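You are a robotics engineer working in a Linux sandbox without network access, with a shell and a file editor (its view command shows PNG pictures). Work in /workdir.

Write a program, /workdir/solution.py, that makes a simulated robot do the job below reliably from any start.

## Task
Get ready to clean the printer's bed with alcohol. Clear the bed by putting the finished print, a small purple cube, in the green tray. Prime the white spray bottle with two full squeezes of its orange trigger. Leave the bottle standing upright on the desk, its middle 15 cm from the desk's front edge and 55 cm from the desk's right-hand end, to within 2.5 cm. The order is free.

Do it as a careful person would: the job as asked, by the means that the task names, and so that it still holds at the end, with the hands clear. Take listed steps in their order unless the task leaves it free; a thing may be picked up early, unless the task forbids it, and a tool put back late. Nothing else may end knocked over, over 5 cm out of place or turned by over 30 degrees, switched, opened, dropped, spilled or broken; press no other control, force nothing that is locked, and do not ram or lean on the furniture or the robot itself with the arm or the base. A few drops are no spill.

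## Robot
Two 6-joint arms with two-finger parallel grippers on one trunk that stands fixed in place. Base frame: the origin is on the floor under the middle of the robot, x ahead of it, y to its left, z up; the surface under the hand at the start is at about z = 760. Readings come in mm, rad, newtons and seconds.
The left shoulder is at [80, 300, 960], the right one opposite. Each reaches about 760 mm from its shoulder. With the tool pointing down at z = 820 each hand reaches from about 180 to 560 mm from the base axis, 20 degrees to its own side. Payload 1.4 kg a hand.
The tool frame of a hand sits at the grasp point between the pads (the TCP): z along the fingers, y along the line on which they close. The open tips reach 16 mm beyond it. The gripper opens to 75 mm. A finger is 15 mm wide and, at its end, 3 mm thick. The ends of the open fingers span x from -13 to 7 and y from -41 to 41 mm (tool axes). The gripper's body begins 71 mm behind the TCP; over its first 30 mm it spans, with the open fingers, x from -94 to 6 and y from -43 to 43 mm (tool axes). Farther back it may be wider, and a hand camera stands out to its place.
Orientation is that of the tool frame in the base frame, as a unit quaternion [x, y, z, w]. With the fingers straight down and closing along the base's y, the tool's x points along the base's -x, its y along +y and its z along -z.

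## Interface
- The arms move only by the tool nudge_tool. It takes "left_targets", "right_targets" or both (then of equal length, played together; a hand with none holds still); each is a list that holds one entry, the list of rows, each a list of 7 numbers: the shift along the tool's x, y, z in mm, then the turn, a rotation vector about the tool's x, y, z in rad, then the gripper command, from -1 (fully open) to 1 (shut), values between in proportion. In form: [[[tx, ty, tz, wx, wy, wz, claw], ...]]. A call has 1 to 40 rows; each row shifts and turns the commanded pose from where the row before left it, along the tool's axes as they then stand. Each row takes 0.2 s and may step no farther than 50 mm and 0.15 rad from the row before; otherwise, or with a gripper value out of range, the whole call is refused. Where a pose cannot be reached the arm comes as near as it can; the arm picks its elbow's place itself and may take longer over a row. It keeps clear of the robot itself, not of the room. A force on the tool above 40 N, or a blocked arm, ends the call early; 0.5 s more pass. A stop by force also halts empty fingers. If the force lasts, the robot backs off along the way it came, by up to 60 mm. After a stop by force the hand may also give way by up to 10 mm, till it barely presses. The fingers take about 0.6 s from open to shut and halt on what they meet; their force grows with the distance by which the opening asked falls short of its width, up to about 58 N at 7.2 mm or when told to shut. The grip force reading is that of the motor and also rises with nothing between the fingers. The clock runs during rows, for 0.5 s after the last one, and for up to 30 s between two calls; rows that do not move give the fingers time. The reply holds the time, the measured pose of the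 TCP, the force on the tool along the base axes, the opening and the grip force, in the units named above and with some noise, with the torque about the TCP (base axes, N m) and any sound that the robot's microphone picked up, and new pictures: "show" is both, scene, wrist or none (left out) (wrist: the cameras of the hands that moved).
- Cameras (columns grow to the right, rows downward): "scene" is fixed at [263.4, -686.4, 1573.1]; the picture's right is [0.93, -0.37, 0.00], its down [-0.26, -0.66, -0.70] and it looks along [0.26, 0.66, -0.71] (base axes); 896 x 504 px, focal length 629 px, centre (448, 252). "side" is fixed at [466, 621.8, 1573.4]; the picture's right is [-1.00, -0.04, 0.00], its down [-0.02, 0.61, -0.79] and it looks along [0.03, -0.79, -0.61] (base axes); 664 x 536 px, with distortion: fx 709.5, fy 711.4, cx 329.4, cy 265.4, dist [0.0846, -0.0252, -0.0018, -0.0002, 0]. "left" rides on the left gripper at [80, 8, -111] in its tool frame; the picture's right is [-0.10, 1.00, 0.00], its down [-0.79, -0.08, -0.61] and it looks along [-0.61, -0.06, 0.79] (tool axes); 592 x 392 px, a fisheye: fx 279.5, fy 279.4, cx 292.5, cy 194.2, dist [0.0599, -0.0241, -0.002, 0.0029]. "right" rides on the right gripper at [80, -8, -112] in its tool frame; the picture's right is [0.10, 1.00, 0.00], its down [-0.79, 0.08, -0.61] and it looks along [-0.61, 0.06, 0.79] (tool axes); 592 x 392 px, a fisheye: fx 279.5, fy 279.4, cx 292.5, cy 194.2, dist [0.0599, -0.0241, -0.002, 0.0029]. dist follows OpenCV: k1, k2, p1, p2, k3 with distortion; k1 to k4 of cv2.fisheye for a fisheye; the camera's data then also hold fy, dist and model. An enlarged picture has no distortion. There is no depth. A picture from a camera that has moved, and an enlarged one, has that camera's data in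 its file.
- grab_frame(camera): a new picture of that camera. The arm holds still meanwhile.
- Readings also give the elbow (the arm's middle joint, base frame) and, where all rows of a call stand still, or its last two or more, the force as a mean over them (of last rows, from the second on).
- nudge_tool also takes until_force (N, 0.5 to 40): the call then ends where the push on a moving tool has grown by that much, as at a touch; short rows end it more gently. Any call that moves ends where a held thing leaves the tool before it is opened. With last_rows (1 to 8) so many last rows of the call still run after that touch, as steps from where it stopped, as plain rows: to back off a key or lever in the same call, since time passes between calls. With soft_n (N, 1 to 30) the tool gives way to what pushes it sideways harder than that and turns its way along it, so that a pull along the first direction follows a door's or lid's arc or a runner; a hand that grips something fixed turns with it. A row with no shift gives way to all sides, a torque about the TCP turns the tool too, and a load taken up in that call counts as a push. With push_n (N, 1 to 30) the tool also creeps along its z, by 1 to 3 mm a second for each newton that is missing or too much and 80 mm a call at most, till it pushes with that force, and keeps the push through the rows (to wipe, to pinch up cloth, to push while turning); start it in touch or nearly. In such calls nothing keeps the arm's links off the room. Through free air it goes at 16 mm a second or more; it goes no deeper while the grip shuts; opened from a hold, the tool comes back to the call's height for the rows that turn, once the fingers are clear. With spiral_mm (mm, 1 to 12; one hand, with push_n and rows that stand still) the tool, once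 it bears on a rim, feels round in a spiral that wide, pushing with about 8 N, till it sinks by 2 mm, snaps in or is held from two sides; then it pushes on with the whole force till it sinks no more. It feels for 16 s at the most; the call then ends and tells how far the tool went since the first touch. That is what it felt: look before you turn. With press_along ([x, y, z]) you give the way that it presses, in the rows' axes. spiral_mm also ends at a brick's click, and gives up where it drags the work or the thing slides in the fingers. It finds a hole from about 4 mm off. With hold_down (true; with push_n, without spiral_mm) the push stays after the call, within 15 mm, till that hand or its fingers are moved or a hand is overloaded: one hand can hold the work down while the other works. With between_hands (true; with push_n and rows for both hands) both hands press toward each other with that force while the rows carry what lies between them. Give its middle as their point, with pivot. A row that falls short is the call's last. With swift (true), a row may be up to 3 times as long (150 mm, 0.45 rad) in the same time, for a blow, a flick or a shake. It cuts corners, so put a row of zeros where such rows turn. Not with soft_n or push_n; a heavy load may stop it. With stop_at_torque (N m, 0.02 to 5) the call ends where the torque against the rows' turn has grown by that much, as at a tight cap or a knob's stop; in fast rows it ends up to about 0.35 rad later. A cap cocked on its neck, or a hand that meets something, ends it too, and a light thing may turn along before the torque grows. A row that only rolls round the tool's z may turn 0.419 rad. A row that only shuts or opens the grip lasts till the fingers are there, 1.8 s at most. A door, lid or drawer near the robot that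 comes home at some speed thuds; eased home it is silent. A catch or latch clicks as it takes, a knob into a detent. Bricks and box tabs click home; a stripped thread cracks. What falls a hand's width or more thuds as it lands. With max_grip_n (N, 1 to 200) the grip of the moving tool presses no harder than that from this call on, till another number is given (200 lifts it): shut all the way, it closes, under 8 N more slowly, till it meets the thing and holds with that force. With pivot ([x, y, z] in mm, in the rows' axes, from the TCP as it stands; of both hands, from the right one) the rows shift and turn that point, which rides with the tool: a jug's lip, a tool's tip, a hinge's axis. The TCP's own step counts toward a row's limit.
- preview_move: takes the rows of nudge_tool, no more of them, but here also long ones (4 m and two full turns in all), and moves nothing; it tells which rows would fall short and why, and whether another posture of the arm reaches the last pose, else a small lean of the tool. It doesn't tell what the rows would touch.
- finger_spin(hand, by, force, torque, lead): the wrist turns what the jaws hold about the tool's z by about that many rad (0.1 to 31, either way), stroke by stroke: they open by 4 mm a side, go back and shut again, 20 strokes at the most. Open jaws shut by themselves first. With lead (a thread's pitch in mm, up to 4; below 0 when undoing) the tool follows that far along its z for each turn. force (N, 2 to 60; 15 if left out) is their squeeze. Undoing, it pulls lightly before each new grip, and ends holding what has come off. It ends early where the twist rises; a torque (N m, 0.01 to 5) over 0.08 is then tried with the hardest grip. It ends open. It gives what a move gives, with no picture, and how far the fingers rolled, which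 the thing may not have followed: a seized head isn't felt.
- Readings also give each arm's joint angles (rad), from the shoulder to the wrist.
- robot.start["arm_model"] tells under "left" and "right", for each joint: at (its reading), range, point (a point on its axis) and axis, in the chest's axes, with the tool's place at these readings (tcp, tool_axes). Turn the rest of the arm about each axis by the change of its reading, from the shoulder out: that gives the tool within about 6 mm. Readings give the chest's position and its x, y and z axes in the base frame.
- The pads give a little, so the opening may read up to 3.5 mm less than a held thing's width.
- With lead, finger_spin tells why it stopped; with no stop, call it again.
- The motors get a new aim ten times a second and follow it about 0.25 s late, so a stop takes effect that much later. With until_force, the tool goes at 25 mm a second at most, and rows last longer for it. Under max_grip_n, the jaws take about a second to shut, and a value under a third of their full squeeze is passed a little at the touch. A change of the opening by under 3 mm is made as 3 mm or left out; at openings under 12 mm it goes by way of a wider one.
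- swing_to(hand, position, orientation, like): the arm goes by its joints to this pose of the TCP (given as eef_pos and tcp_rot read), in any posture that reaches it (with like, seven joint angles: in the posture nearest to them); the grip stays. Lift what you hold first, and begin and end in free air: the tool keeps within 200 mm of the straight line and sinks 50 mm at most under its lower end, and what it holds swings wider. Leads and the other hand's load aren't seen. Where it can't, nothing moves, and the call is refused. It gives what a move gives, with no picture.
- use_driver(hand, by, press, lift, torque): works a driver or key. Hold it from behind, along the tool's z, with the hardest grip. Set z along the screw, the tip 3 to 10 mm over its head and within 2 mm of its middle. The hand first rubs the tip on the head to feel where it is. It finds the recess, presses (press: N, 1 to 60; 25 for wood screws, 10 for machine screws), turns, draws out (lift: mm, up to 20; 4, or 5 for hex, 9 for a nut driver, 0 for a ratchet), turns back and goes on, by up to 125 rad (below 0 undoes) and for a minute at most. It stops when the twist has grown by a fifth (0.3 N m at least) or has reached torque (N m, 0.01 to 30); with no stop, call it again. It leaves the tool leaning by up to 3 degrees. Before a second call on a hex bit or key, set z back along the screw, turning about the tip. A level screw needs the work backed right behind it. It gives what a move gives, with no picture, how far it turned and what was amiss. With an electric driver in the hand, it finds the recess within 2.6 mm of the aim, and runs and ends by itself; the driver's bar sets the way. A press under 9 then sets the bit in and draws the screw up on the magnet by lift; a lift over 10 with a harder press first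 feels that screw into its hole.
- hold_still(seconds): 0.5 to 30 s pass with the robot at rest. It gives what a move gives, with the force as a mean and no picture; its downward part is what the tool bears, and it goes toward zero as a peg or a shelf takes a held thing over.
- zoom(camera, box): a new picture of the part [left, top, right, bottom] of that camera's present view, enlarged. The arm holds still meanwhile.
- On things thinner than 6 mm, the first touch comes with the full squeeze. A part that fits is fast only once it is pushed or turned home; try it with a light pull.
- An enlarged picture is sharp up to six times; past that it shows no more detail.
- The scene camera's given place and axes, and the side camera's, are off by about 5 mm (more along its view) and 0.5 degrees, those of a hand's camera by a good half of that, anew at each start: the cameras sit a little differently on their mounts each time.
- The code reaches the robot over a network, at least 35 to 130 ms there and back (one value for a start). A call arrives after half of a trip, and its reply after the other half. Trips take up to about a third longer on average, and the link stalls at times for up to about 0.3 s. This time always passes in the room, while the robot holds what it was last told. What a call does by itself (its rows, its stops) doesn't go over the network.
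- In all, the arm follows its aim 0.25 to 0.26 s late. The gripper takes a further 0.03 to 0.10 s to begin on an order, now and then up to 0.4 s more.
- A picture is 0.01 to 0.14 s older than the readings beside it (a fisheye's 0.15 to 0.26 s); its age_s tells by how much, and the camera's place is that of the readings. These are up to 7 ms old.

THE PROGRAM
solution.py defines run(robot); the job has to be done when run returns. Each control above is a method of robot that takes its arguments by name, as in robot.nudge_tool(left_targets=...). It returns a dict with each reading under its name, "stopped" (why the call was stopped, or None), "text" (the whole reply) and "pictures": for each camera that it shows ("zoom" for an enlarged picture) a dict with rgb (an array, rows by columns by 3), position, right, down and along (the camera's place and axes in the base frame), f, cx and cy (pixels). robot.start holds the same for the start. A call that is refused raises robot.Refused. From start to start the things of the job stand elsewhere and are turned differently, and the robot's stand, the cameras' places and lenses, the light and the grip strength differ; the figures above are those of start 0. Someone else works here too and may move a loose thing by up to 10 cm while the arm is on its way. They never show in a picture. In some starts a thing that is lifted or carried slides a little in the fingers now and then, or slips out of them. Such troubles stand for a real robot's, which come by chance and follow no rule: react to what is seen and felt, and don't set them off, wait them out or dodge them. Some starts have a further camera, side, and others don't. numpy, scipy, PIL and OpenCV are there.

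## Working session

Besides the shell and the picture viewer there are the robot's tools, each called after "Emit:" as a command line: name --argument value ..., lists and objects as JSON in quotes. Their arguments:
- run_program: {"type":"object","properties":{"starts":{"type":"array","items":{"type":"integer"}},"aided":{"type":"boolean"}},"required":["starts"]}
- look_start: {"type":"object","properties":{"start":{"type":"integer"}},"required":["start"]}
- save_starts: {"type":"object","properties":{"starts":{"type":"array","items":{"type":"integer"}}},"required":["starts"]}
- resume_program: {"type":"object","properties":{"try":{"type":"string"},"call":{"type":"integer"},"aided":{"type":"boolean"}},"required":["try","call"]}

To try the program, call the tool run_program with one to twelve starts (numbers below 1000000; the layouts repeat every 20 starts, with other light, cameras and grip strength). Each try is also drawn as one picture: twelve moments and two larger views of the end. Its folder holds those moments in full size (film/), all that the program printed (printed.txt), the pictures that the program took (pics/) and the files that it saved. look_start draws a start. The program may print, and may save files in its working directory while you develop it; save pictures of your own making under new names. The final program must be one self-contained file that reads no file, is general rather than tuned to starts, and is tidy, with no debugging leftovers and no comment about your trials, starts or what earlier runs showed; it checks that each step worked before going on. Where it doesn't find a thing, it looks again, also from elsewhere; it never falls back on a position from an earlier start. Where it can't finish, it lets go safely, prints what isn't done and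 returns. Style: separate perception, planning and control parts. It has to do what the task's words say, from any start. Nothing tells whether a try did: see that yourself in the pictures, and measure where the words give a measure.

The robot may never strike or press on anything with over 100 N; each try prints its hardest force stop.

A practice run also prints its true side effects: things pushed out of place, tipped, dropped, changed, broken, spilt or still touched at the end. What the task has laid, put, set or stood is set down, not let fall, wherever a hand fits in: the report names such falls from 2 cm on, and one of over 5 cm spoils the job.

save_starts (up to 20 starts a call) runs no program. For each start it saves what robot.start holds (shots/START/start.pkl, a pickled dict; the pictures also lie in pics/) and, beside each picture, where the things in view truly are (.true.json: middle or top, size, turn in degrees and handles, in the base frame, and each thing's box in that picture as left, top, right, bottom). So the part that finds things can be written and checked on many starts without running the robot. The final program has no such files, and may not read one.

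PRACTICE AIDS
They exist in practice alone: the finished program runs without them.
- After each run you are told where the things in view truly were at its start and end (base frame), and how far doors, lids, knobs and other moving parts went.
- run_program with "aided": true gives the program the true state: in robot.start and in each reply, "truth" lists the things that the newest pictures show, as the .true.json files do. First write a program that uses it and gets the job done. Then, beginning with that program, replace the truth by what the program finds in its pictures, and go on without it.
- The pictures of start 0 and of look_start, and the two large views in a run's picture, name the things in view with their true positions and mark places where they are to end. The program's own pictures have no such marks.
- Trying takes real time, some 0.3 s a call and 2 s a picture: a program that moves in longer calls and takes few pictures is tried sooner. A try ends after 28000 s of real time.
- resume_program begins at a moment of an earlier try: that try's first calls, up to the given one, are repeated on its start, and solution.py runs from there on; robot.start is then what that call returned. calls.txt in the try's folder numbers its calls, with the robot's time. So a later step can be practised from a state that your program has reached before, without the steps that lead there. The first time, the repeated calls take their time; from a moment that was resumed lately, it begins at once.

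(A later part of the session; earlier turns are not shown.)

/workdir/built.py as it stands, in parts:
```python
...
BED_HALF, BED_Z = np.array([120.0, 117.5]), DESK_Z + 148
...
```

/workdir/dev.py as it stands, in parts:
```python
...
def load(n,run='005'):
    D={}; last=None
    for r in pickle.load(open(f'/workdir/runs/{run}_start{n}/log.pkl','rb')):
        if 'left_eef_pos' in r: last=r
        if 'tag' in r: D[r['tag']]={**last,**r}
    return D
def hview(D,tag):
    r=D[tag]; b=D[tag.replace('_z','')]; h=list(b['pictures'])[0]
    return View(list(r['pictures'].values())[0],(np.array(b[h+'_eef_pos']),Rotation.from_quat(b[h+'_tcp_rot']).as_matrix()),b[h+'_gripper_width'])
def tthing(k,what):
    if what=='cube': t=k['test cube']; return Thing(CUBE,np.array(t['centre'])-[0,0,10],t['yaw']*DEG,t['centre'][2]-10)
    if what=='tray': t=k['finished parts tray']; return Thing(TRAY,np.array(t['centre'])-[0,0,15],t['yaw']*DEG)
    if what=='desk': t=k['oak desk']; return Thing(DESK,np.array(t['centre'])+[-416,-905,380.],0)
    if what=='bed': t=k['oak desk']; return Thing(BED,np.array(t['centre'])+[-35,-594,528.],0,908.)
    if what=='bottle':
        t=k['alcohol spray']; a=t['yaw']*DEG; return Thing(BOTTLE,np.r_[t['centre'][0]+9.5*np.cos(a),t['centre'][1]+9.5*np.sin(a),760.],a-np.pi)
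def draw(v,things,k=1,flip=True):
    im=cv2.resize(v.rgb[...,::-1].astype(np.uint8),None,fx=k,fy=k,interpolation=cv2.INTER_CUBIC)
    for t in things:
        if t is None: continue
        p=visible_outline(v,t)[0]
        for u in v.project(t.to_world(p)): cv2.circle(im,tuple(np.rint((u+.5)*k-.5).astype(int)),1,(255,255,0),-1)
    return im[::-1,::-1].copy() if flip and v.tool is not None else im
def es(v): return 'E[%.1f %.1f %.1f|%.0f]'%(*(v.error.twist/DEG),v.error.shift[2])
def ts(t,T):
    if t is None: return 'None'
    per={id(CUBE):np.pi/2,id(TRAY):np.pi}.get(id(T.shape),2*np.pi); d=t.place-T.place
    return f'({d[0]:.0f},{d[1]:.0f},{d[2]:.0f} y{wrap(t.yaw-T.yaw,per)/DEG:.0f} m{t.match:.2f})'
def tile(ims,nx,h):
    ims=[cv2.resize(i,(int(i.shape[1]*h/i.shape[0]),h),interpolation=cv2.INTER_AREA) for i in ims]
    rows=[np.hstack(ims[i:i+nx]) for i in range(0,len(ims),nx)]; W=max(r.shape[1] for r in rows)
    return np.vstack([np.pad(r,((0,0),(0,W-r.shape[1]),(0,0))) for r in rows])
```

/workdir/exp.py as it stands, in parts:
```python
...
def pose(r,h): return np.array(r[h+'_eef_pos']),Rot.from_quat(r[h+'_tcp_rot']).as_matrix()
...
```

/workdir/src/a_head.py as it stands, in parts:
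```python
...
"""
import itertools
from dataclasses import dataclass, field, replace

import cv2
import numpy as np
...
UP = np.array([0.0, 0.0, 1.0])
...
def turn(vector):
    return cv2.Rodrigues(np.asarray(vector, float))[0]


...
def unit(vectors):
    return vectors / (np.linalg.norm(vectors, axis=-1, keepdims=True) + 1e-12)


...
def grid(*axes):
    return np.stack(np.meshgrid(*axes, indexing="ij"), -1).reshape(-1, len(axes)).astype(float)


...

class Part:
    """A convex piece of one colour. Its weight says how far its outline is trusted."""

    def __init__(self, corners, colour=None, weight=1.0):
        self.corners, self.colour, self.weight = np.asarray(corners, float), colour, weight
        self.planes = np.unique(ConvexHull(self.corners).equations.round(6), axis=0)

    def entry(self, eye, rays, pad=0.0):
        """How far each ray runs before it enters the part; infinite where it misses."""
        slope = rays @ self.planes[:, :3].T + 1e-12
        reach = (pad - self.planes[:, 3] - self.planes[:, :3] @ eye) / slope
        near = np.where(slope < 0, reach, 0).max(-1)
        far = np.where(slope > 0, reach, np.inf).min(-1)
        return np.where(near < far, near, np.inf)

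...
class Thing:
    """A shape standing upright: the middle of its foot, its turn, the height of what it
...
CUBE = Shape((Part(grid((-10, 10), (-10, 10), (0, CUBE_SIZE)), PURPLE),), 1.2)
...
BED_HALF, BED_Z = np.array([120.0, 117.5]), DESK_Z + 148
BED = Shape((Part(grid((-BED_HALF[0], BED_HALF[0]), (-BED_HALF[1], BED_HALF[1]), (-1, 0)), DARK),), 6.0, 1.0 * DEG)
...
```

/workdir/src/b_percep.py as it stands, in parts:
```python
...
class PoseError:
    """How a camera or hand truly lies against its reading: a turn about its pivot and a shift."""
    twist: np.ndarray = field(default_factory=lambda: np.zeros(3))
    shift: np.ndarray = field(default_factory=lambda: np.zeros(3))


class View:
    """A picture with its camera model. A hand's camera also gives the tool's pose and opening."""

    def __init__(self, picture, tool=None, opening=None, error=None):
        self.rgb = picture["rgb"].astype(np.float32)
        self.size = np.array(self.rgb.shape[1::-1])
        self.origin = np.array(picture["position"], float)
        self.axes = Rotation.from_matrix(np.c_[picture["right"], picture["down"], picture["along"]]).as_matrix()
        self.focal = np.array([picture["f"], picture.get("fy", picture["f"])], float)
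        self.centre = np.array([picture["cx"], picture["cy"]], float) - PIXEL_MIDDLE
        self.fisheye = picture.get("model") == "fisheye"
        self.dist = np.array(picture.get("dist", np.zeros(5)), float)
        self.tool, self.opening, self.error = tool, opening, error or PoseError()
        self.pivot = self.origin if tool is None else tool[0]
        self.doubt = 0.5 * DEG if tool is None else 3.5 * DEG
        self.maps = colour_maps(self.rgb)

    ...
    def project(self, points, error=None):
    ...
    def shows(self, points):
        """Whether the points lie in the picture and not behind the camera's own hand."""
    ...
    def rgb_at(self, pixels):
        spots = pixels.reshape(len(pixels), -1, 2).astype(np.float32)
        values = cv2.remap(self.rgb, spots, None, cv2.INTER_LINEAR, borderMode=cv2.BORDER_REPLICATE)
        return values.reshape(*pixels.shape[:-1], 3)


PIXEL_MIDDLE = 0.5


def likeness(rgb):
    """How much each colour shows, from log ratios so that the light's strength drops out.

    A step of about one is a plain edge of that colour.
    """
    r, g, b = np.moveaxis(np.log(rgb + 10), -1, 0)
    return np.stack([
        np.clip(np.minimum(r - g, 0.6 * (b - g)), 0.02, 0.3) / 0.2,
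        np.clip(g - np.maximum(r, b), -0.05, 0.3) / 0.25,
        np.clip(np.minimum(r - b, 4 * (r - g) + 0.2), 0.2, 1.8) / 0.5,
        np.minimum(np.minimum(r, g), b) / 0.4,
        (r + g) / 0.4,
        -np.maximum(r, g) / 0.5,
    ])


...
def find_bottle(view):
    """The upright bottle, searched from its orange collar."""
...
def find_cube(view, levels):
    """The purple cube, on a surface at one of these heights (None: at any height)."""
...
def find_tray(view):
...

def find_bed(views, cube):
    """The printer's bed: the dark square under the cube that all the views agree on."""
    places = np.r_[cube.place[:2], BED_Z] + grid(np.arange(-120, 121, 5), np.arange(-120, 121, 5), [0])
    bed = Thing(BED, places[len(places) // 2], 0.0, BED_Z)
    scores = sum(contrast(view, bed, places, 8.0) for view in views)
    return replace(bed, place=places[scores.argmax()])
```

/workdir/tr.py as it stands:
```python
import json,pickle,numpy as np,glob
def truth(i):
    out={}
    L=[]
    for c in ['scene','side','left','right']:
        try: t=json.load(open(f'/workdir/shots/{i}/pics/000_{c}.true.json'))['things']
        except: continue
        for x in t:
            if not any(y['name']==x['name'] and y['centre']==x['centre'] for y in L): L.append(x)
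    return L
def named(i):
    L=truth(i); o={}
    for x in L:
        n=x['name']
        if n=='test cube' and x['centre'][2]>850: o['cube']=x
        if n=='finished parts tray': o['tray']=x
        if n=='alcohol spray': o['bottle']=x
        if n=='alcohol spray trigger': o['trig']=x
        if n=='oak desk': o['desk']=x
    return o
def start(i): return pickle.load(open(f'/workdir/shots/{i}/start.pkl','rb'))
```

View /workdir/pics/a.png

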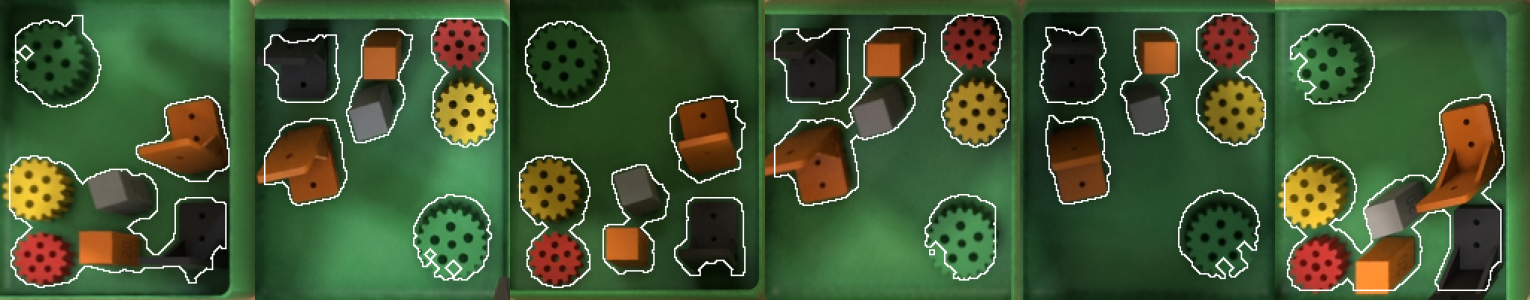

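View /workdir/start0/pics/000_scene.png

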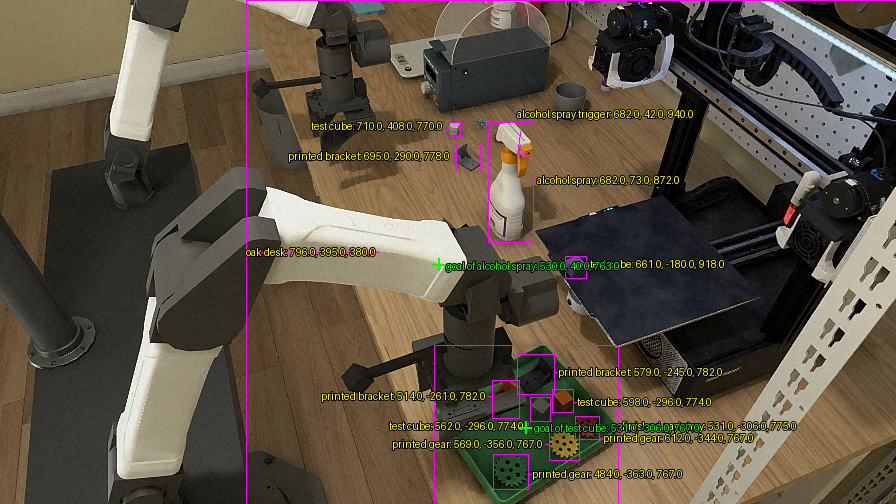

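```bash
cd /workdir; python -c "
from tr import *
import json
s=start(0)
print(s.keys()); print(json.dumps(s['arm_model']['right'])); print(json.dumps(s['arm_model']['left']))
for t in truth(0): print(t)
for i in range(20):
    n=named(i); d=n['desk']['centre']; f=d[0]-416; r=d[1]-905
    print(i,'front',f,'right',r,'goal',(f+150,r+550),'cube',n['cube']['centre'],n['cube']['yaw'],'tray',n['tray']['centre'][:2],n['tray']['yaw'],'bot',n['bottle']['centre'][:2])
"; ls runs/005_start21 runs/005_start21/film; head -30 runs/005_start21/calls.txt
```

```text
dict_keys(['stopped', 'text', 't', 'left_eef_pos', 'left_tcp_rot', 'left_wrist_force', 'left_torque', 'left_gripper_width', 'left_gripper_force', 'left_joint angles', 'left_elbow', 'right_eef_pos', 'right_tcp_rot', 'right_wrist_force', 'right_torque', 'right_gripper_width', 'right_gripper_force', 'right_joint angles', 'right_elbow', 'chest position', 'chest axes', 'pictures', 'arm_model'])
{"at": [-0.00506, 0.46757, 0.0, 1.62839, 1.04266, 1.57551, -0.00454], "range": [[-2.58309, 3.01942], [-1.53589, 2.05949], [0.0, 0.0], [0.03491, 3.05433], [-1.53589, 1.53589], [0.03491, 3.10669], [-2.05949, 2.05949]], "point": [[60.0, -300.0, -40.9], [80.0, -300.1, 0.0], [80.0, -300.1, 0.0], [199.0, -300.7, 235.7], [441.0, -301.9, 164.8], [480.8, -302.1, 90.9], [441.4, -302.1, 55.5]], "axis": [[0.0, 0.0, 1.0], [0.005, 1.0, 0.0], [0.0, 0.0, 0.0], [0.005, 1.0, 0.0], [0.005, 1.0, 0.0], [-1.0, 0.005, -0.003], [0.003, -0.0047, -1.0]], "slides": [false, false, false, false, false, false, false], "tcp": [397.7, -302.7, -75.7], "tool_axes": [[-1.0, 0.0005, -0.003], [0.0005, 1.0, -0.0047], [0.003, -0.0047, -1.0]]}
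{"at": [-0.00471, 0.46513, 0.0, 1.62752, 1.0451, 1.57638, -0.00419], "range": [[-2.58309, 3.01942], [-1.53589, 2.05949], [0.0, 0.0], [0.03491, 3.05433], [-1.53589, 1.53589], [0.03491, 3.10669], [-2.05949, 2.05949]], "point": [[60.0, 300.0, -40.9], [80.0, 300.1, 0.0], [80.0, 300.1, 0.0], [198.4, 300.6, 235.9], [440.7, 301.8, 165.8], [480.5, 302.0, 92.0], [441.1, 302.0, 56.5]], "axis": [[0.0, 0.0, -1.0], [-0.0047, 1.0, 0.0], [0.0, 0.0, 0.0], [-0.0047, 1.0, 0.0], [-0.0047, 1.0, 0.0], [1.0, 0.0047, 0.0037], [-0.0036, -0.0055, 1.0]], "slides": [false, false, false, false, false, false, false], "tcp": [397.6, 302.7, -74.6], "tool_axes": [[-1.0, -0.0005, -0.0036], [-0.0005, 1.0, 0.0055], [0.0036, 0.0055, -1.0]]}
{'name': 'test cube', 'centre': [661.0, -180.0, 918.0], 'size': [20.0, 20.0, 20.0], 'yaw': 6.0, 'tilt': 0, 'foot_top_z': [908.0, 928.0], 'box': [565, 256, 586, 278]}
{'name': 'finished parts tray', 'centre': [531.0, -306.0, 775.0], 'size': [200.0, 170.0, 30.0], 'yaw': -169.0, 'tilt': 0, 'foot_top_z': [760.0, 790.0], 'box': [434, 345, 618, 504]}
{'name': 'alcohol spray trigger', 'centre': [682.0, 42.0, 940.0], 'handles': [[682.0, 35.0, 935.0]], 'moves': 'turns', 'axis': [1.0, 0.0, 0.0], 'pivot': [682.0, 46.0, 963.0], 'now': -0.0, 'shut_open': [0.0, 20.0], 'box': [517, 154, 527, 177]}
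{'name': 'alcohol spray', 'centre': [682.0, 73.0, 872.0], 'size': [99.0, 52.0, 225.0], 'yaw': 90.0, 'tilt': 0, 'foot_top_z': [760.0, 985.0], 'box': [488, 122, 533, 242]}
{'name': 'oak desk', 'centre': [796.0, 395.0, 380.0], 'size': [1810.0, 832.0, 760.0], 'yaw': -90.0, 'tilt': 0, 'foot_top_z': [0.0, 760.0], 'box': [246, 0, 896, 504]}
{'name': 'printed gear', 'centre': [484.0, -363.0, 767.0], 'size': [46.0, 46.0, 6.0], 'yaw': -129.0, 'tilt': 0, 'foot_top_z': [764.0, 770.0], 'box': [493, 454, 528, 489]}
{'name': 'printed bracket', 'centre': [514.0, -261.0, 782.0], 'size': [44.0, 30.0, 36.0], 'yaw': -157.0, 'tilt': 0, 'foot_top_z': [764.0, 800.0], 'box': [492, 380, 519, 418]}
{'name': 'test cube', 'centre': [562.0, -296.0, 774.0], 'size': [20.0, 20.0, 20.0], 'yaw': -152.0, 'tilt': 0, 'foot_top_z': [764.0, 784.0], 'box': [530, 397, 550, 421]}
{'name': 'printed gear', 'centre': [569.0, -356.0, 767.0], 'size': [40.0, 40.0, 6.0], 'yaw': -149.0, 'tilt': 0, 'foot_top_z': [764.0, 770.0], 'box': [549, 431, 579, 460]}
{'name': 'printed bracket', 'centre': [579.0, -245.0, 782.0], 'size': [44.0, 30.0, 36.0], 'yaw': -169.0, 'tilt': 0, 'foot_top_z': [764.0, 800.0], 'box': [517, 354, 554, 394]}
{'name': 'test cube', 'centre': [598.0, -296.0, 774.0], 'size': [20.0, 20.0, 20.0], 'yaw': -169.0, 'tilt': 0, 'foot_top_z': [764.0, 784.0], 'box': [552, 389, 573, 412]}
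{'name': 'printed gear', 'centre': [612.0, -344.0, 767.0], 'size': [34.0, 33.0, 6.0], 'yaw': -169.0, 'tilt': 0, 'foot_top_z': [764.0, 770.0], 'box': [575, 416, 599, 439]}
{'name': 'front right levelling wheel', 'centre': [680.0, -285.0, 875.0], 'handles': [[680.0, -285.0, 875.0]], 'moves': 'turns', 'axis': [0.0, 0.0, 1.0], 'pivot': [680.0, -285.0, 875.0], 'now': -0.0, 'shut_open': [-1080.0, 1080.0]}
{'name': 'printed bracket', 'centre': [695.0, 290.0, 778.0], 'size': [44.0, 30.0, 36.0], 'yaw': -66.0, 'tilt': 0, 'foot_top_z': [760.0, 796.0], 'box': [456, 143, 480, 171]}
{'name': 'front left levelling wheel', 'centre': [680.0, -113.0, 875.0], 'handles': [[680.0, -113.0, 875.0]], 'moves': 'turns', 'axis': [0.0, 0.0, 1.0], 'pivot': [680.0, -113.0, 875.0], 'now': -0.0, 'shut_open': [-1080.0, 1080.0]}
{'name': 'test cube', 'centre': [710.0, 408.0, 770.0], 'size': [20.0, 20.0, 20.0], 'yaw': -39.0, 'tilt': 0, 'foot_top_z': [760.0, 780.0], 'box': [449, 122, 460, 136]}
0 front 380.0 right -510.0 goal (530.0, 40.0) cube [661.0, -180.0, 918.0] 6.0 tray [531.0, -306.0] -169.0 bot [682.0, 73.0]
1 front 380.0 right -560.0 goal (530.0, -10.0) cube [691.0, -209.0, 918.0] -84.0 tray [616.0, -211.0] -53.0 bot [669.0, 33.0]
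2 front 380.0 right -510.0 goal (530.0, 40.0) cube [665.0, -107.0, 918.0] 127.0 tray [543.0, -275.0] 83.0 bot [599.0, 258.0]
3 front 380.0 right -460.0 goal (530.0, 90.0) cube [702.0, -68.0, 918.0] -91.0 tray [529.0, -220.0] 31.0 bot [436.0, 212.0]
4 front 430.0 right -510.0 goal (580.0, 40.0) cube [725.0, -143.0, 918.0] -166.0 tray [542.0, -238.0] 153.0 bot [570.0, 206.0]
5 front 380.0 right -510.0 goal (530.0, 40.0) cube [693.0, -172.0, 918.0] 63.0 tray [527.0, -271.0] 21.0 bot [467.0, 160.0]
6 front 380.0 right -510.0 goal (530.0, 40.0) cube [677.0, -93.0, 918.0] -130.0 tray [539.0, -300.0] -136.0 bot [512.0, 232.0]
7 front 330.0 right -560.0 goal (480.0, -10.0) cube [621.0, -213.0, 918.0] 126.0 tray [520.0, -205.0] -22.0 bot [486.0, 87.0]
8 front 380.0 right -510.0 goal (530.0, 40.0) cube [690.0, -104.0, 918.0] -154.0 tray [472.0, -137.0] -2.0 bot [616.0, 56.0]
9 front 430.0 right -560.0 goal (580.0, -10.0) cube [711.0, -234.0, 918.0] -145.0 tray [546.0, -322.0] 41.0 bot [626.0, 137.0]
10 front 330.0 right -510.0 goal (480.0, 40.0) cube [638.0, -101.0, 918.0] -159.0 tray [533.0, -174.0] -128.0 bot [435.0, 102.0]
11 front 330.0 right -510.0 goal (480.0, 40.0) cube [630.0, -169.0, 918.0] 118.0 tray [417.0, -131.0] 5.0 bot [508.0, 152.0]
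12 front 380.0 right -510.0 goal (530.0, 40.0) cube [664.0, -132.0, 918.0] -163.0 tray [557.0, -312.0] -76.0 bot [628.0, 121.0]
13 front 380.0 right -510.0 goal (530.0, 40.0) cube [667.0, -142.0, 918.0] -150.0 tray [484.0, -304.0] -138.0 bot [636.0, 131.0]
14 front 380.0 right -460.0 goal (530.0, 90.0) cube [713.0, -107.0, 918.0] 61.0 tray [552.0, -188.0] 69.0 bot [588.0, 188.0]
15 front 430.0 right -510.0 goal (580.0, 40.0) cube [738.0, -161.0, 918.0] -74.0 tray [646.0, -202.0] -110.0 bot [584.0, 196.0]
16 front 330.0 right -510.0 goal (480.0, 40.0) cube [628.0, -103.0, 918.0] -93.0 tray [486.0, -283.0] -153.0 bot [602.0, 191.0]
17 front 380.0 right -560.0 goal (530.0, -10.0) cube [681.0, -171.0, 918.0] 3.0 tray [476.0, -195.0] 30.0 bot [616.0, 39.0]
18 front 380.0 right -510.0 goal (530.0, 40.0) cube [735.0, -140.0, 918.0] 36.0 tray [503.0, -146.0] 178.0 bot [474.0, 104.0]
19 front 330.0 right -510.0 goal (480.0, 40.0) cube [620.0, -144.0, 918.0] -62.0 tray [509.0, -179.0] 117.0 bot [631.0, 126.0]
runs/005_start21:
calls.txt
film
film.png
log.pkl
pics
printed.txt
solution.py

runs/005_start21/film:
00_0s.png
01_0s.png
02_5s.png
03_5s.png
04_11s.png
05_11s.png
06_17s.png
07_17s.png
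08_23s.png
09_23s.png
10_25s.png
11_25s.png
1 1.6 s nudge_tool
2 3.4 s nudge_tool
3 5.2 s nudge_tool
4 5.3 s grab_frame
5 7.2 s nudge_tool
6 7.2 s grab_frame
7 7.3 s zoom
8 9.2 s nudge_tool
9 9.3 s grab_frame
10 11.3 s nudge_tool
11 11.4 s grab_frame
12 11.6 s zoom
13 13.0 s nudge_tool
14 13.1 s grab_frame
15 13.2 s zoom
16 14.8 s nudge_tool
17 17.2 s nudge_tool
18 20.8 s nudge_tool
19 20.9 s grab_frame
20 21.0 s zoom
21 23.3 s nudge_tool
22 23.4 s grab_frame
23 23.4 s zoom
24 24.7 s nudge_tool
25 24.8 s grab_frame
26 24.9 s zoom
27 25.0 s grab_frame
```

```bash
cd /workdir; cat > t8.py <<'E'
from dev import *
ims=[]
for n in [21,23,27,35]:
    D=load(n)
    for tag in ['over','bed','cube0']:
        v=hview(D,tag); ims.append(draw(v,[]))
cv2.imwrite('pics/a.png',tile(ims,3,392))
for n in (27,29):
    print(open(f'runs/005_start{n}/printed.txt').read().split('MOVED')[1].split('\n')[0])
E
python t8.py
```

```text
 test cube [621.0, -213.0, 918.0] 126.0 [628.0, -286.0, 918.0] 129.0
 test cube [711.0, -234.0, 918.0] -145.0 [748.0, -274.0, 918.0] -142.0
```

View /workdir/pics/a.png

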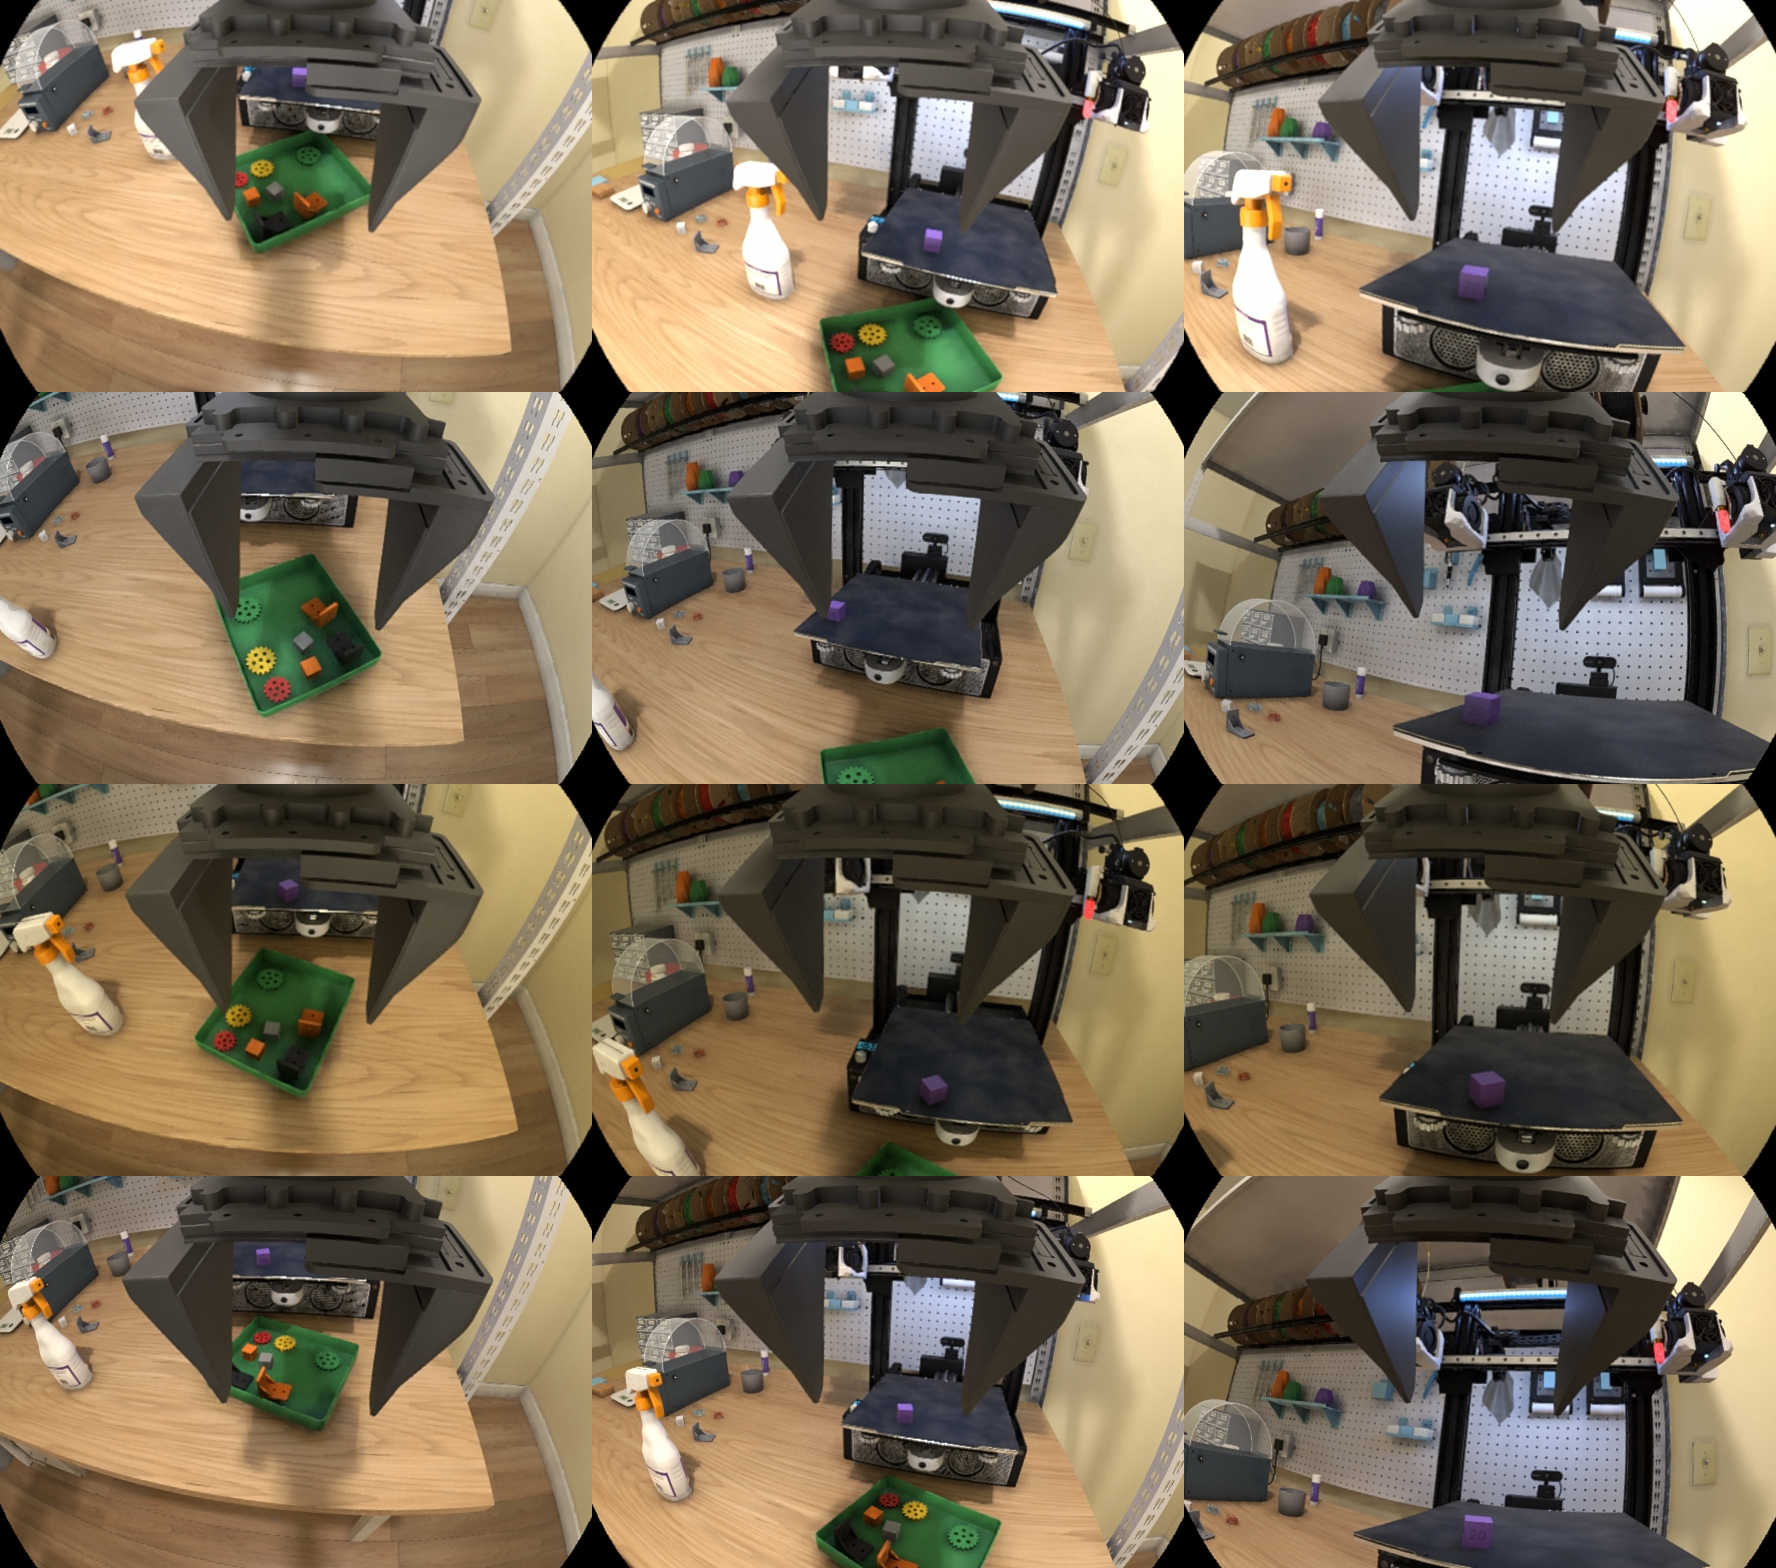

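```bash
cd /workdir; cat > t9.py <<'E'
from dev import *
import tr, time
for i in list(range(20)):
    s=tr.start(i); n=tr.named(i); K={'test cube':n['cube'],'finished parts tray':n['tray'],'oak desk':n['desk'],'alcohol spray':n['bottle']}
    print(i,np.round(s['left_eef_pos']),np.round(s['right_eef_pos']),end=' ')
    for c in ('scene','side'):
        if c not in s['pictures']: continue
        t0=time.time()
        v=View(s['pictures'][c]); b=find_bottle(v); v.error=PoseError(); q=find_cube(v,[BED_Z]); v.error=PoseError(); t=find_tray(v)
        print('|',c,'B',ts(b,tthing(K,'bottle')),'C',ts(q,tthing(K,'cube')),'T',ts(t,tthing(K,'tray')),round(time.time()-t0),end=' ')
    print()
E
python t9.py
```

```text
0 [398. 303. 886.] [ 398. -303.  884.] | scene B (2,17,0 y0 m0.92) C (2,8,-0 y-2 m1.00) T (5,13,-0 y-1 m0.75) 1 | side B (8,-2,-0 y0 m0.81) C (-2,-0,0 y-1 m0.99) T (-0,-14,0 y-0 m1.00) 1 
1 [396. 298. 886.] [ 399. -300.  884.] | scene B (8,19,-0 y-0 m0.82) C (2,6,-0 y0 m1.00) T (11,16,-0 y-0 m0.56) 1 | side B (-5,-6,-0 y1 m0.76) C (-9,-7,0 y1 m0.96) T (3,-20,-0 y-0 m0.83) 2 
2 [395. 300. 885.] [ 398. -302.  884.] | scene B (-2,19,-0 y1 m0.94) C (-6,9,-0 y-1 m0.97) T (2,4,-0 y0 m0.70) 1 | side B None C (-3,-24,-0 y-6 m0.94) T (-6,-22,-0 y1 m0.74) 1 
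3 [307. 300. 884.] [ 398. -302.  884.] | scene B None C (4,5,-0 y1 m1.00) T (4,6,-0 y0 m0.72) 1 | side B (-3,5,-0 y0 m0.78) C (-3,9,-0 y1 m0.97) T (-39,101,-0 y90 m0.82) 1 
4 [399. 300. 884.] [ 398. -303.  884.] | scene B None C (6,-8,-0 y0 m1.00) T (9,-8,-0 y0 m0.69) 1 | side B (-5,-4,0 y0 m0.90) C (1,7,-0 y-0 m0.99) T (1,10,-0 y1 m0.88) 1 
5 [398. 300. 885.] [ 397. -300.  884.] | scene B None C (-8,-3,-0 y1 m0.95) T (-13,-14,-0 y-1 m0.80) 1 | side B (2,16,0 y1 m0.58) C None T (8,14,-0 y-0 m0.79) 1 
6 [400. 300. 889.] [ 398. -300.  884.] | scene B (12,-7,0 y-1 m0.93) C (6,3,-0 y-1 m0.99) T (-1,9,-0 y0 m0.62) 1 | side B (-5,-5,0 y-0 m0.69) C (10,23,-0 y1 m1.00) T (7,22,-0 y0 m0.85) 1 
7 [398. 297. 885.] [ 396. -300.  884.] | scene B None C (-1,-10,0 y2 m1.00) T (-5,-22,-0 y-0 m0.99) 1 | side B None C (-4,9,-0 y-1 m0.97) T (-7,11,-0 y-0 m0.62) 1 
8 [398. 297. 885.] [ 398. -301.  887.] | scene B None C (-2,1,-0 y-2 m0.96) T (6,3,-0 y0 m1.00) 1 | side B (5,-5,-0 y1 m0.65) C (7,-11,-0 y1 m1.00) T (6,-22,-0 y-0 m0.99) 1 
9 [399. 300. 885.] [ 398. -301.  884.] | scene B (1,7,0 y0 m0.86) C (12,5,0 y-0 m1.00) T (8,4,0 y-0 m0.75) 1 | side B None C (7,-14,-0 y-4 m1.00) T (2,-15,-0 y-0 m0.95) 1 
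10 [397. 303. 886.] [ 397. -303.  884.] | scene B (9,12,0 y-1 m0.83) C (-1,13,-0 y2 m0.99) T None 1 | side B None C (-6,-13,-0 y0 m0.95) T (-4,-15,-0 y-0 m0.98) 1 
11 [398. 300. 885.] [ 396. -302.  884.] | scene B (6,7,0 y-0 m0.78) C (1,-2,-0 y0 m1.00) T (-8,10,-0 y-0 m0.74) 1 | side B None C (-2,-3,-0 y3 m1.00) T (1,-18,-0 y0 m0.99) 1 
12 [394. 300. 891.] [ 396. -303.  884.] | scene B (9,2,0 y0 m0.89) C (9,13,-0 y-1 m0.99) T (5,6,-0 y-0 m0.93) 1 | side B (2,4,-0 y1 m0.80) C (-1,-1,-0 y1 m0.99) T (2,-11,-0 y0 m0.87) 1 
13 [399. 303. 886.] [ 396. -300.  884.] | scene B (1,17,-0 y0 m0.82) C (-3,-5,-0 y2 m1.00) T (8,2,-0 y1 m0.78) 1 | side B (-19,58,-0 y-0 m0.53) C (-4,12,-0 y-2 m0.98) T (-3,12,-0 y0 m0.75) 1 
14 [398. 300. 884.] [ 395. -298.  884.] | scene B None C (-2,-2,-0 y-2 m1.00) T (5,1,-0 y-1 m0.78) 1 | side B (-3,17,0 y0 m0.61) C (-6,7,-0 y-1 m1.00) T (-14,18,-0 y-0 m0.51) 1 
15 [397. 297. 888.] [ 396. -300.  886.] | scene B (6,25,-0 y1 m0.88) C (-10,-8,-0 y4 m0.94) T (11,17,-0 y0 m0.63) 1 | side B (2,12,0 y-0 m0.89) C (-3,7,-0 y3 m0.86) T (-3,8,-0 y1 m0.67) 1 
16 [398. 299. 884.] [ 396. -301.  884.] | scene B None C (-4,-4,-0 y1 m0.93) T (-3,-31,-0 y0 m0.76) 1 | side B (4,17,0 y0 m0.86) C (3,4,-0 y1 m1.00) T (10,7,-0 y-0 m0.63) 1 
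17 [398. 300. 885.] [ 397. -300.  884.] | scene B (-9,31,-0 y1 m0.72) C (-2,0,-0 y1 m1.00) T (-8,12,-0 y1 m0.75) 1 | side B (2,1,-0 y-1 m0.62) C (-2,-14,-0 y-2 m0.93) T (-5,-12,-0 y0 m0.75) 1 
18 [394. 298. 891.] [ 397. -299.  884.] | scene B None C (-11,9,-0 y0 m1.00) T (-18,15,-0 y0 m0.72) 1 | side B None C (-2,-10,-0 y-1 m0.99) T (-15,-24,-0 y1 m0.92) 1 
19 [398. 300. 886.] [ 394. -303.  885.] | scene B None C (-10,2,-0 y-1 m0.86) T (-2,-0,-0 y-0 m0.85) 1 | side B (5,7,-0 y1 m0.67) C (-3,5,-0 y4 m0.99) T (9,-7,-0 y-0 m1.00) 1 
```

Emit:
look_start --start 3

```text
t: 0.0
left_eef_pos: [306.9, 299.9, 884.4]
left_tcp_rot: [0.0, 1.0, -0.005, 0.002]
left_wrist_force: [0.0, 0.0, 0.7]
left_torque: [0.0, 0.0, -0.04]
left_gripper_width: 75.0
left_gripper_force: 0.1
left_joint angles: [-0.005, 0.138, 0.0, 2.065, 0.934, 1.56, -0.005]
left_elbow: [116.1, 300.0, 1220.9]
right_eef_pos: [398.1, -302.4, 884.4]
right_tcp_rot: [0.0, 1.0, -0.001, 0.002]
right_wrist_force: [0.7, -0.6, -0.3]
right_torque: [-0.03, -0.02, 0.01]
right_gripper_width: 75.0
right_gripper_force: 0.1
right_joint angles: [-0.005, 0.468, 0.0, 1.628, 1.042, 1.573, -0.005]
right_elbow: [199.1, -301.0, 1196.0]
chest position: [-0.1, 0.1, 959.8]
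chest axes: [[1.0, 0.0, 0.0], [0.0, 1.0, 0.0], [0.0, 0.0, 1.0]]
pictures: runs/007_start3/pics/000_scene.png, runs/007_start3/pics/000_right.png, runs/007_start3/pics/000_left.png, runs/007_start3/pics/000_side.png
```

```bash
cd /workdir; python - <<'E'
import re
a=open('src/a_head.py').read()
a=a.replace("import itertools\nfrom dataclasses import dataclass, field, replace\n","from dataclasses import dataclass, field, replace\nfrom typing import NamedTuple\n")
a=a.replace('''class Part:
    """A convex''','''class Pose(NamedTuple):
    """A place and axes (as columns) of the tool, or a row of such."""
    place: np.ndarray
    axes: np.ndarray

    def moved(self, shift):
        return Pose(self.place + shift, self.axes)

    def to_world(self, points):
        return self.place[..., None, :] + np.atleast_2d(points) @ np.swapaxes(self.axes, -1, -2)

    def to_own(self, point):
        return (point - self.place) @ self.axes


class Part:
    """A convex''')
open('src/a_head.py','w').write(a)
b=open('src/b_percep.py').read()
b=b.replace("\n\nPIXEL_MIDDLE = 0.5\n\n\ndef likeness","\n\ndef likeness").replace(", float) - PIXEL_MIDDLE",", float) - 0.5")
b=b.replace('''    shift: np.ndarray = field(default_factory=lambda: np.zeros(3))
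''','''    shift: np.ndarray = field(default_factory=lambda: np.zeros(3))

    def true(self, pose):
        return Pose(pose.place + self.shift, turn(self.twist) @ pose.axes)

    def as_read(self, pose):
        return Pose(pose.place - self.shift, turn(-self.twist) @ pose.axes)
''')
i=b.index('def find_bed')
b=b[:i]+'''def find_bed(view, cube):
    """The printer's bed: the foremost square round the cube that has one even colour."""
    steps = np.arange(-240, 241, 2.0)
    square = (len(steps), len(steps))
    foot = cube.place * [1, 1, 0] + BED_Z * UP
    spots = foot + grid(steps, steps, [0])
    rgb = cv2.GaussianBlur(view.rgb_at(view.project(spots).reshape(*square, 2)), (0, 0), 0.7)
    shown = view.shows(spots) & np.isinf(CUBE.parts[0].entry(cube.to_own(view.eye), unit(spots - view.eye) @ cube.axes, 4))
    shade = np.log(rgb + 10).reshape(-1, 3)
    usual = np.median(shade[shown & (np.linalg.norm(spots - foot, axis=1) < 35)], axis=0)
    odd = shown & ((shade - usual).max(1) > 0.45)
    middles = grid(steps, steps)
    share = ndimage.uniform_filter(odd.reshape(square).astype(float), BED_HALF.astype(int) - 2).ravel()
    cost = np.where((np.abs(middles) < BED_HALF).all(1), share + 4e-4 * middles[:, 0], np.inf)
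    return Thing(BED, spots[cost.argmin()], 0.0, BED_Z)
'''
open('src/b_percep.py','w').write(b)
E
cat > t8.py <<'E'
from dev import *
ims=[]
for n in [21,23,27,29,31,35]:
    D=load(n)
    for tag in ['bed','cube0']:
        v=hview(D,tag); c=find_cube(v,[BED_Z]); b=find_bed(v,c); K=D[tag]['known']
        print(n,tag,ts(c,tthing(K,'cube')),ts(b,tthing(K,'bed')),es(v)); ims.append(draw(v,[b,c]))
cv2.imwrite('pics/a.png',tile(ims,4,300))
E
python t8.py
```

```text
21 bed (5,3,0 y-6 m1.00) (17,5,0 y0 m0.00) E[-0.1 1.7 0.0|-2]
21 cube0 (8,1,0 y-3 m0.92) (-180,-65,0 y0 m0.00) E[-2.2 3.0 -0.1|-5]
23 bed (2,3,0 y1 m1.00) (9,0,0 y0 m0.00) E[0.1 2.1 0.6|-2]
23 cube0 (1,5,0 y-1 m1.00) (-176,-30,0 y0 m0.00) E[-0.0 2.8 0.1|-9]
27 bed (4,2,-0 y5 m1.00) (22,4,0 y0 m0.00) E[-0.3 -2.2 0.2|6]
27 cube0 (5,1,-0 y4 m1.00) (-203,-61,0 y0 m0.00) E[0.7 -1.8 0.3|8]
29 bed (-6,-3,0 y-2 m0.80) (2,-4,0 y0 m0.00) E[0.1 1.4 -0.1|-2]
29 cube0 (2,-1,0 y-2 m0.95) (2,-2,0 y0 m0.00) E[-0.4 0.5 -0.1|-4]
31 bed (6,-7,-0 y-3 m1.00) (19,-7,0 y0 m0.00) E[0.4 -3.0 0.3|7]
31 cube0 (4,-5,-0 y-2 m1.00) (-195,-91,0 y0 m0.00) E[-1.1 -2.2 0.2|9]
35 bed (-1,-2,-0 y-0 m1.00) (6,-14,0 y0 m0.00) E[0.9 -5.3 -0.1|6]
35 cube0 (10,-0,-0 y1 m1.00) (-181,-78,0 y0 m0.00) E[0.7 -5.8 0.7|18]
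```

```bash
cd /workdir; python - <<'E'
b=open('src/b_percep.py').read()
i=b.index('def find_bed')
b=b[:i]+'''def find_bed(view, cube):
    """The printer's bed, from the foremost strip of its width that has the colour round the cube."""
    steps = np.arange(-240, 241, 2.0)
    square, offsets = (len(steps), len(steps)), grid(steps, steps, [0])
    spots = cube.place * [1, 1, 0] + BED_Z * UP + offsets
    rgb = cv2.GaussianBlur(view.rgb_at(view.project(spots).reshape(*square, 2)), (0, 0), 0.7)
    shade = np.log(rgb + 10).reshape(-1, 3)
    behind_cube = CUBE.parts[0].entry(cube.to_own(view.eye), unit(spots - view.eye) @ cube.axes, pad=4)
    shown = view.shows(spots) & np.isinf(behind_cube)
    usual = np.median(shade[shown & (np.linalg.norm(offsets, axis=1) < 35)], axis=0)
    odd = shown & ((shade - usual).max(1) > 0.45)
    depth = 40
    seen, amiss = (ndimage.uniform_filter(mask.reshape(square).astype(float), (depth // 2, int(BED_HALF[1]) - 2)).ravel()
                   for mask in (shown, odd))
    possible = (seen > 0.4) & (offsets[:, 0] < depth / 2) & (np.abs(offsets[:, 1]) < BED_HALF[1])
    cost = np.where(possible, amiss / (seen + 1e-9) + 3e-4 * offsets[:, 0], np.inf)
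    return Thing(BED, spots[cost.argmin()] + [BED_HALF[0] - depth / 2, 0, 0], 0.0, BED_Z)
'''
open('src/b_percep.py','w').write(b)
E
python t8.py
```

```text
21 bed (5,3,0 y-6 m1.00) (21,5,0 y0 m0.00) E[-0.1 1.7 0.0|-2]
21 cube0 (8,1,0 y-3 m0.92) (20,-1,0 y0 m0.00) E[-2.2 3.0 -0.1|-5]
23 bed (2,3,0 y1 m1.00) (11,0,0 y0 m0.00) E[0.1 2.1 0.6|-2]
23 cube0 (1,5,0 y-1 m1.00) (4,-30,0 y0 m0.00) E[-0.0 2.8 0.1|-9]
27 bed (4,2,-0 y5 m1.00) (26,-0,0 y0 m0.00) E[-0.3 -2.2 0.2|6]
27 cube0 (5,1,-0 y4 m1.00) (31,-1,0 y0 m0.00) E[0.7 -1.8 0.3|8]
29 bed (-6,-3,0 y-2 m0.80) (4,-4,0 y0 m0.00) E[0.1 1.4 -0.1|-2]
29 cube0 (2,-1,0 y-2 m0.95) (14,-2,0 y0 m0.00) E[-0.4 0.5 -0.1|-4]
31 bed (6,-7,-0 y-3 m1.00) (23,-7,0 y0 m0.00) E[0.4 -3.0 0.3|7]
31 cube0 (4,-5,-0 y-2 m1.00) (27,-7,0 y0 m0.00) E[-1.1 -2.2 0.2|9]
35 bed (-1,-2,-0 y-0 m1.00) (10,-14,0 y0 m0.00) E[0.9 -5.3 -0.1|6]
35 cube0 (10,-0,-0 y1 m1.00) (17,-0,0 y0 m0.00) E[0.7 -5.8 0.7|18]
```

```bash
cd /workdir; cat > t10.py <<'E'
from dev import *
ims=[]
for n in [21,23,27,35]:
    D=load(n)
    for tag in ['bed','cube0']:
        v=hview(D,tag); c=find_cube(v,[BED_Z]); b=find_bed(v,c); K=D[tag]['known']
        T=tthing(K,'bed'); o=T.place+c.place-tthing(K,'cube').place
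        st=np.arange(-170,170,1.); sp=o+grid(-st,-st,[0]); im=v.rgb_at(v.project(sp).reshape(340,340,2))[...,::-1]; im=(255*(im/255)**.6).astype(np.uint8).copy()
        cv2.rectangle(im,(170-117,50),(170+117,290),(0,255,0),1); d=b.place-o
        cv2.rectangle(im,(int(170-117-d[1]),int(50-d[0])),(int(170+117-d[1]),int(290-d[0])),(0,0,255),1); ims.append(im)
cv2.imwrite('pics/a.png',tile(ims,4,400))
E
python t10.py
```

```text
(no output)
```

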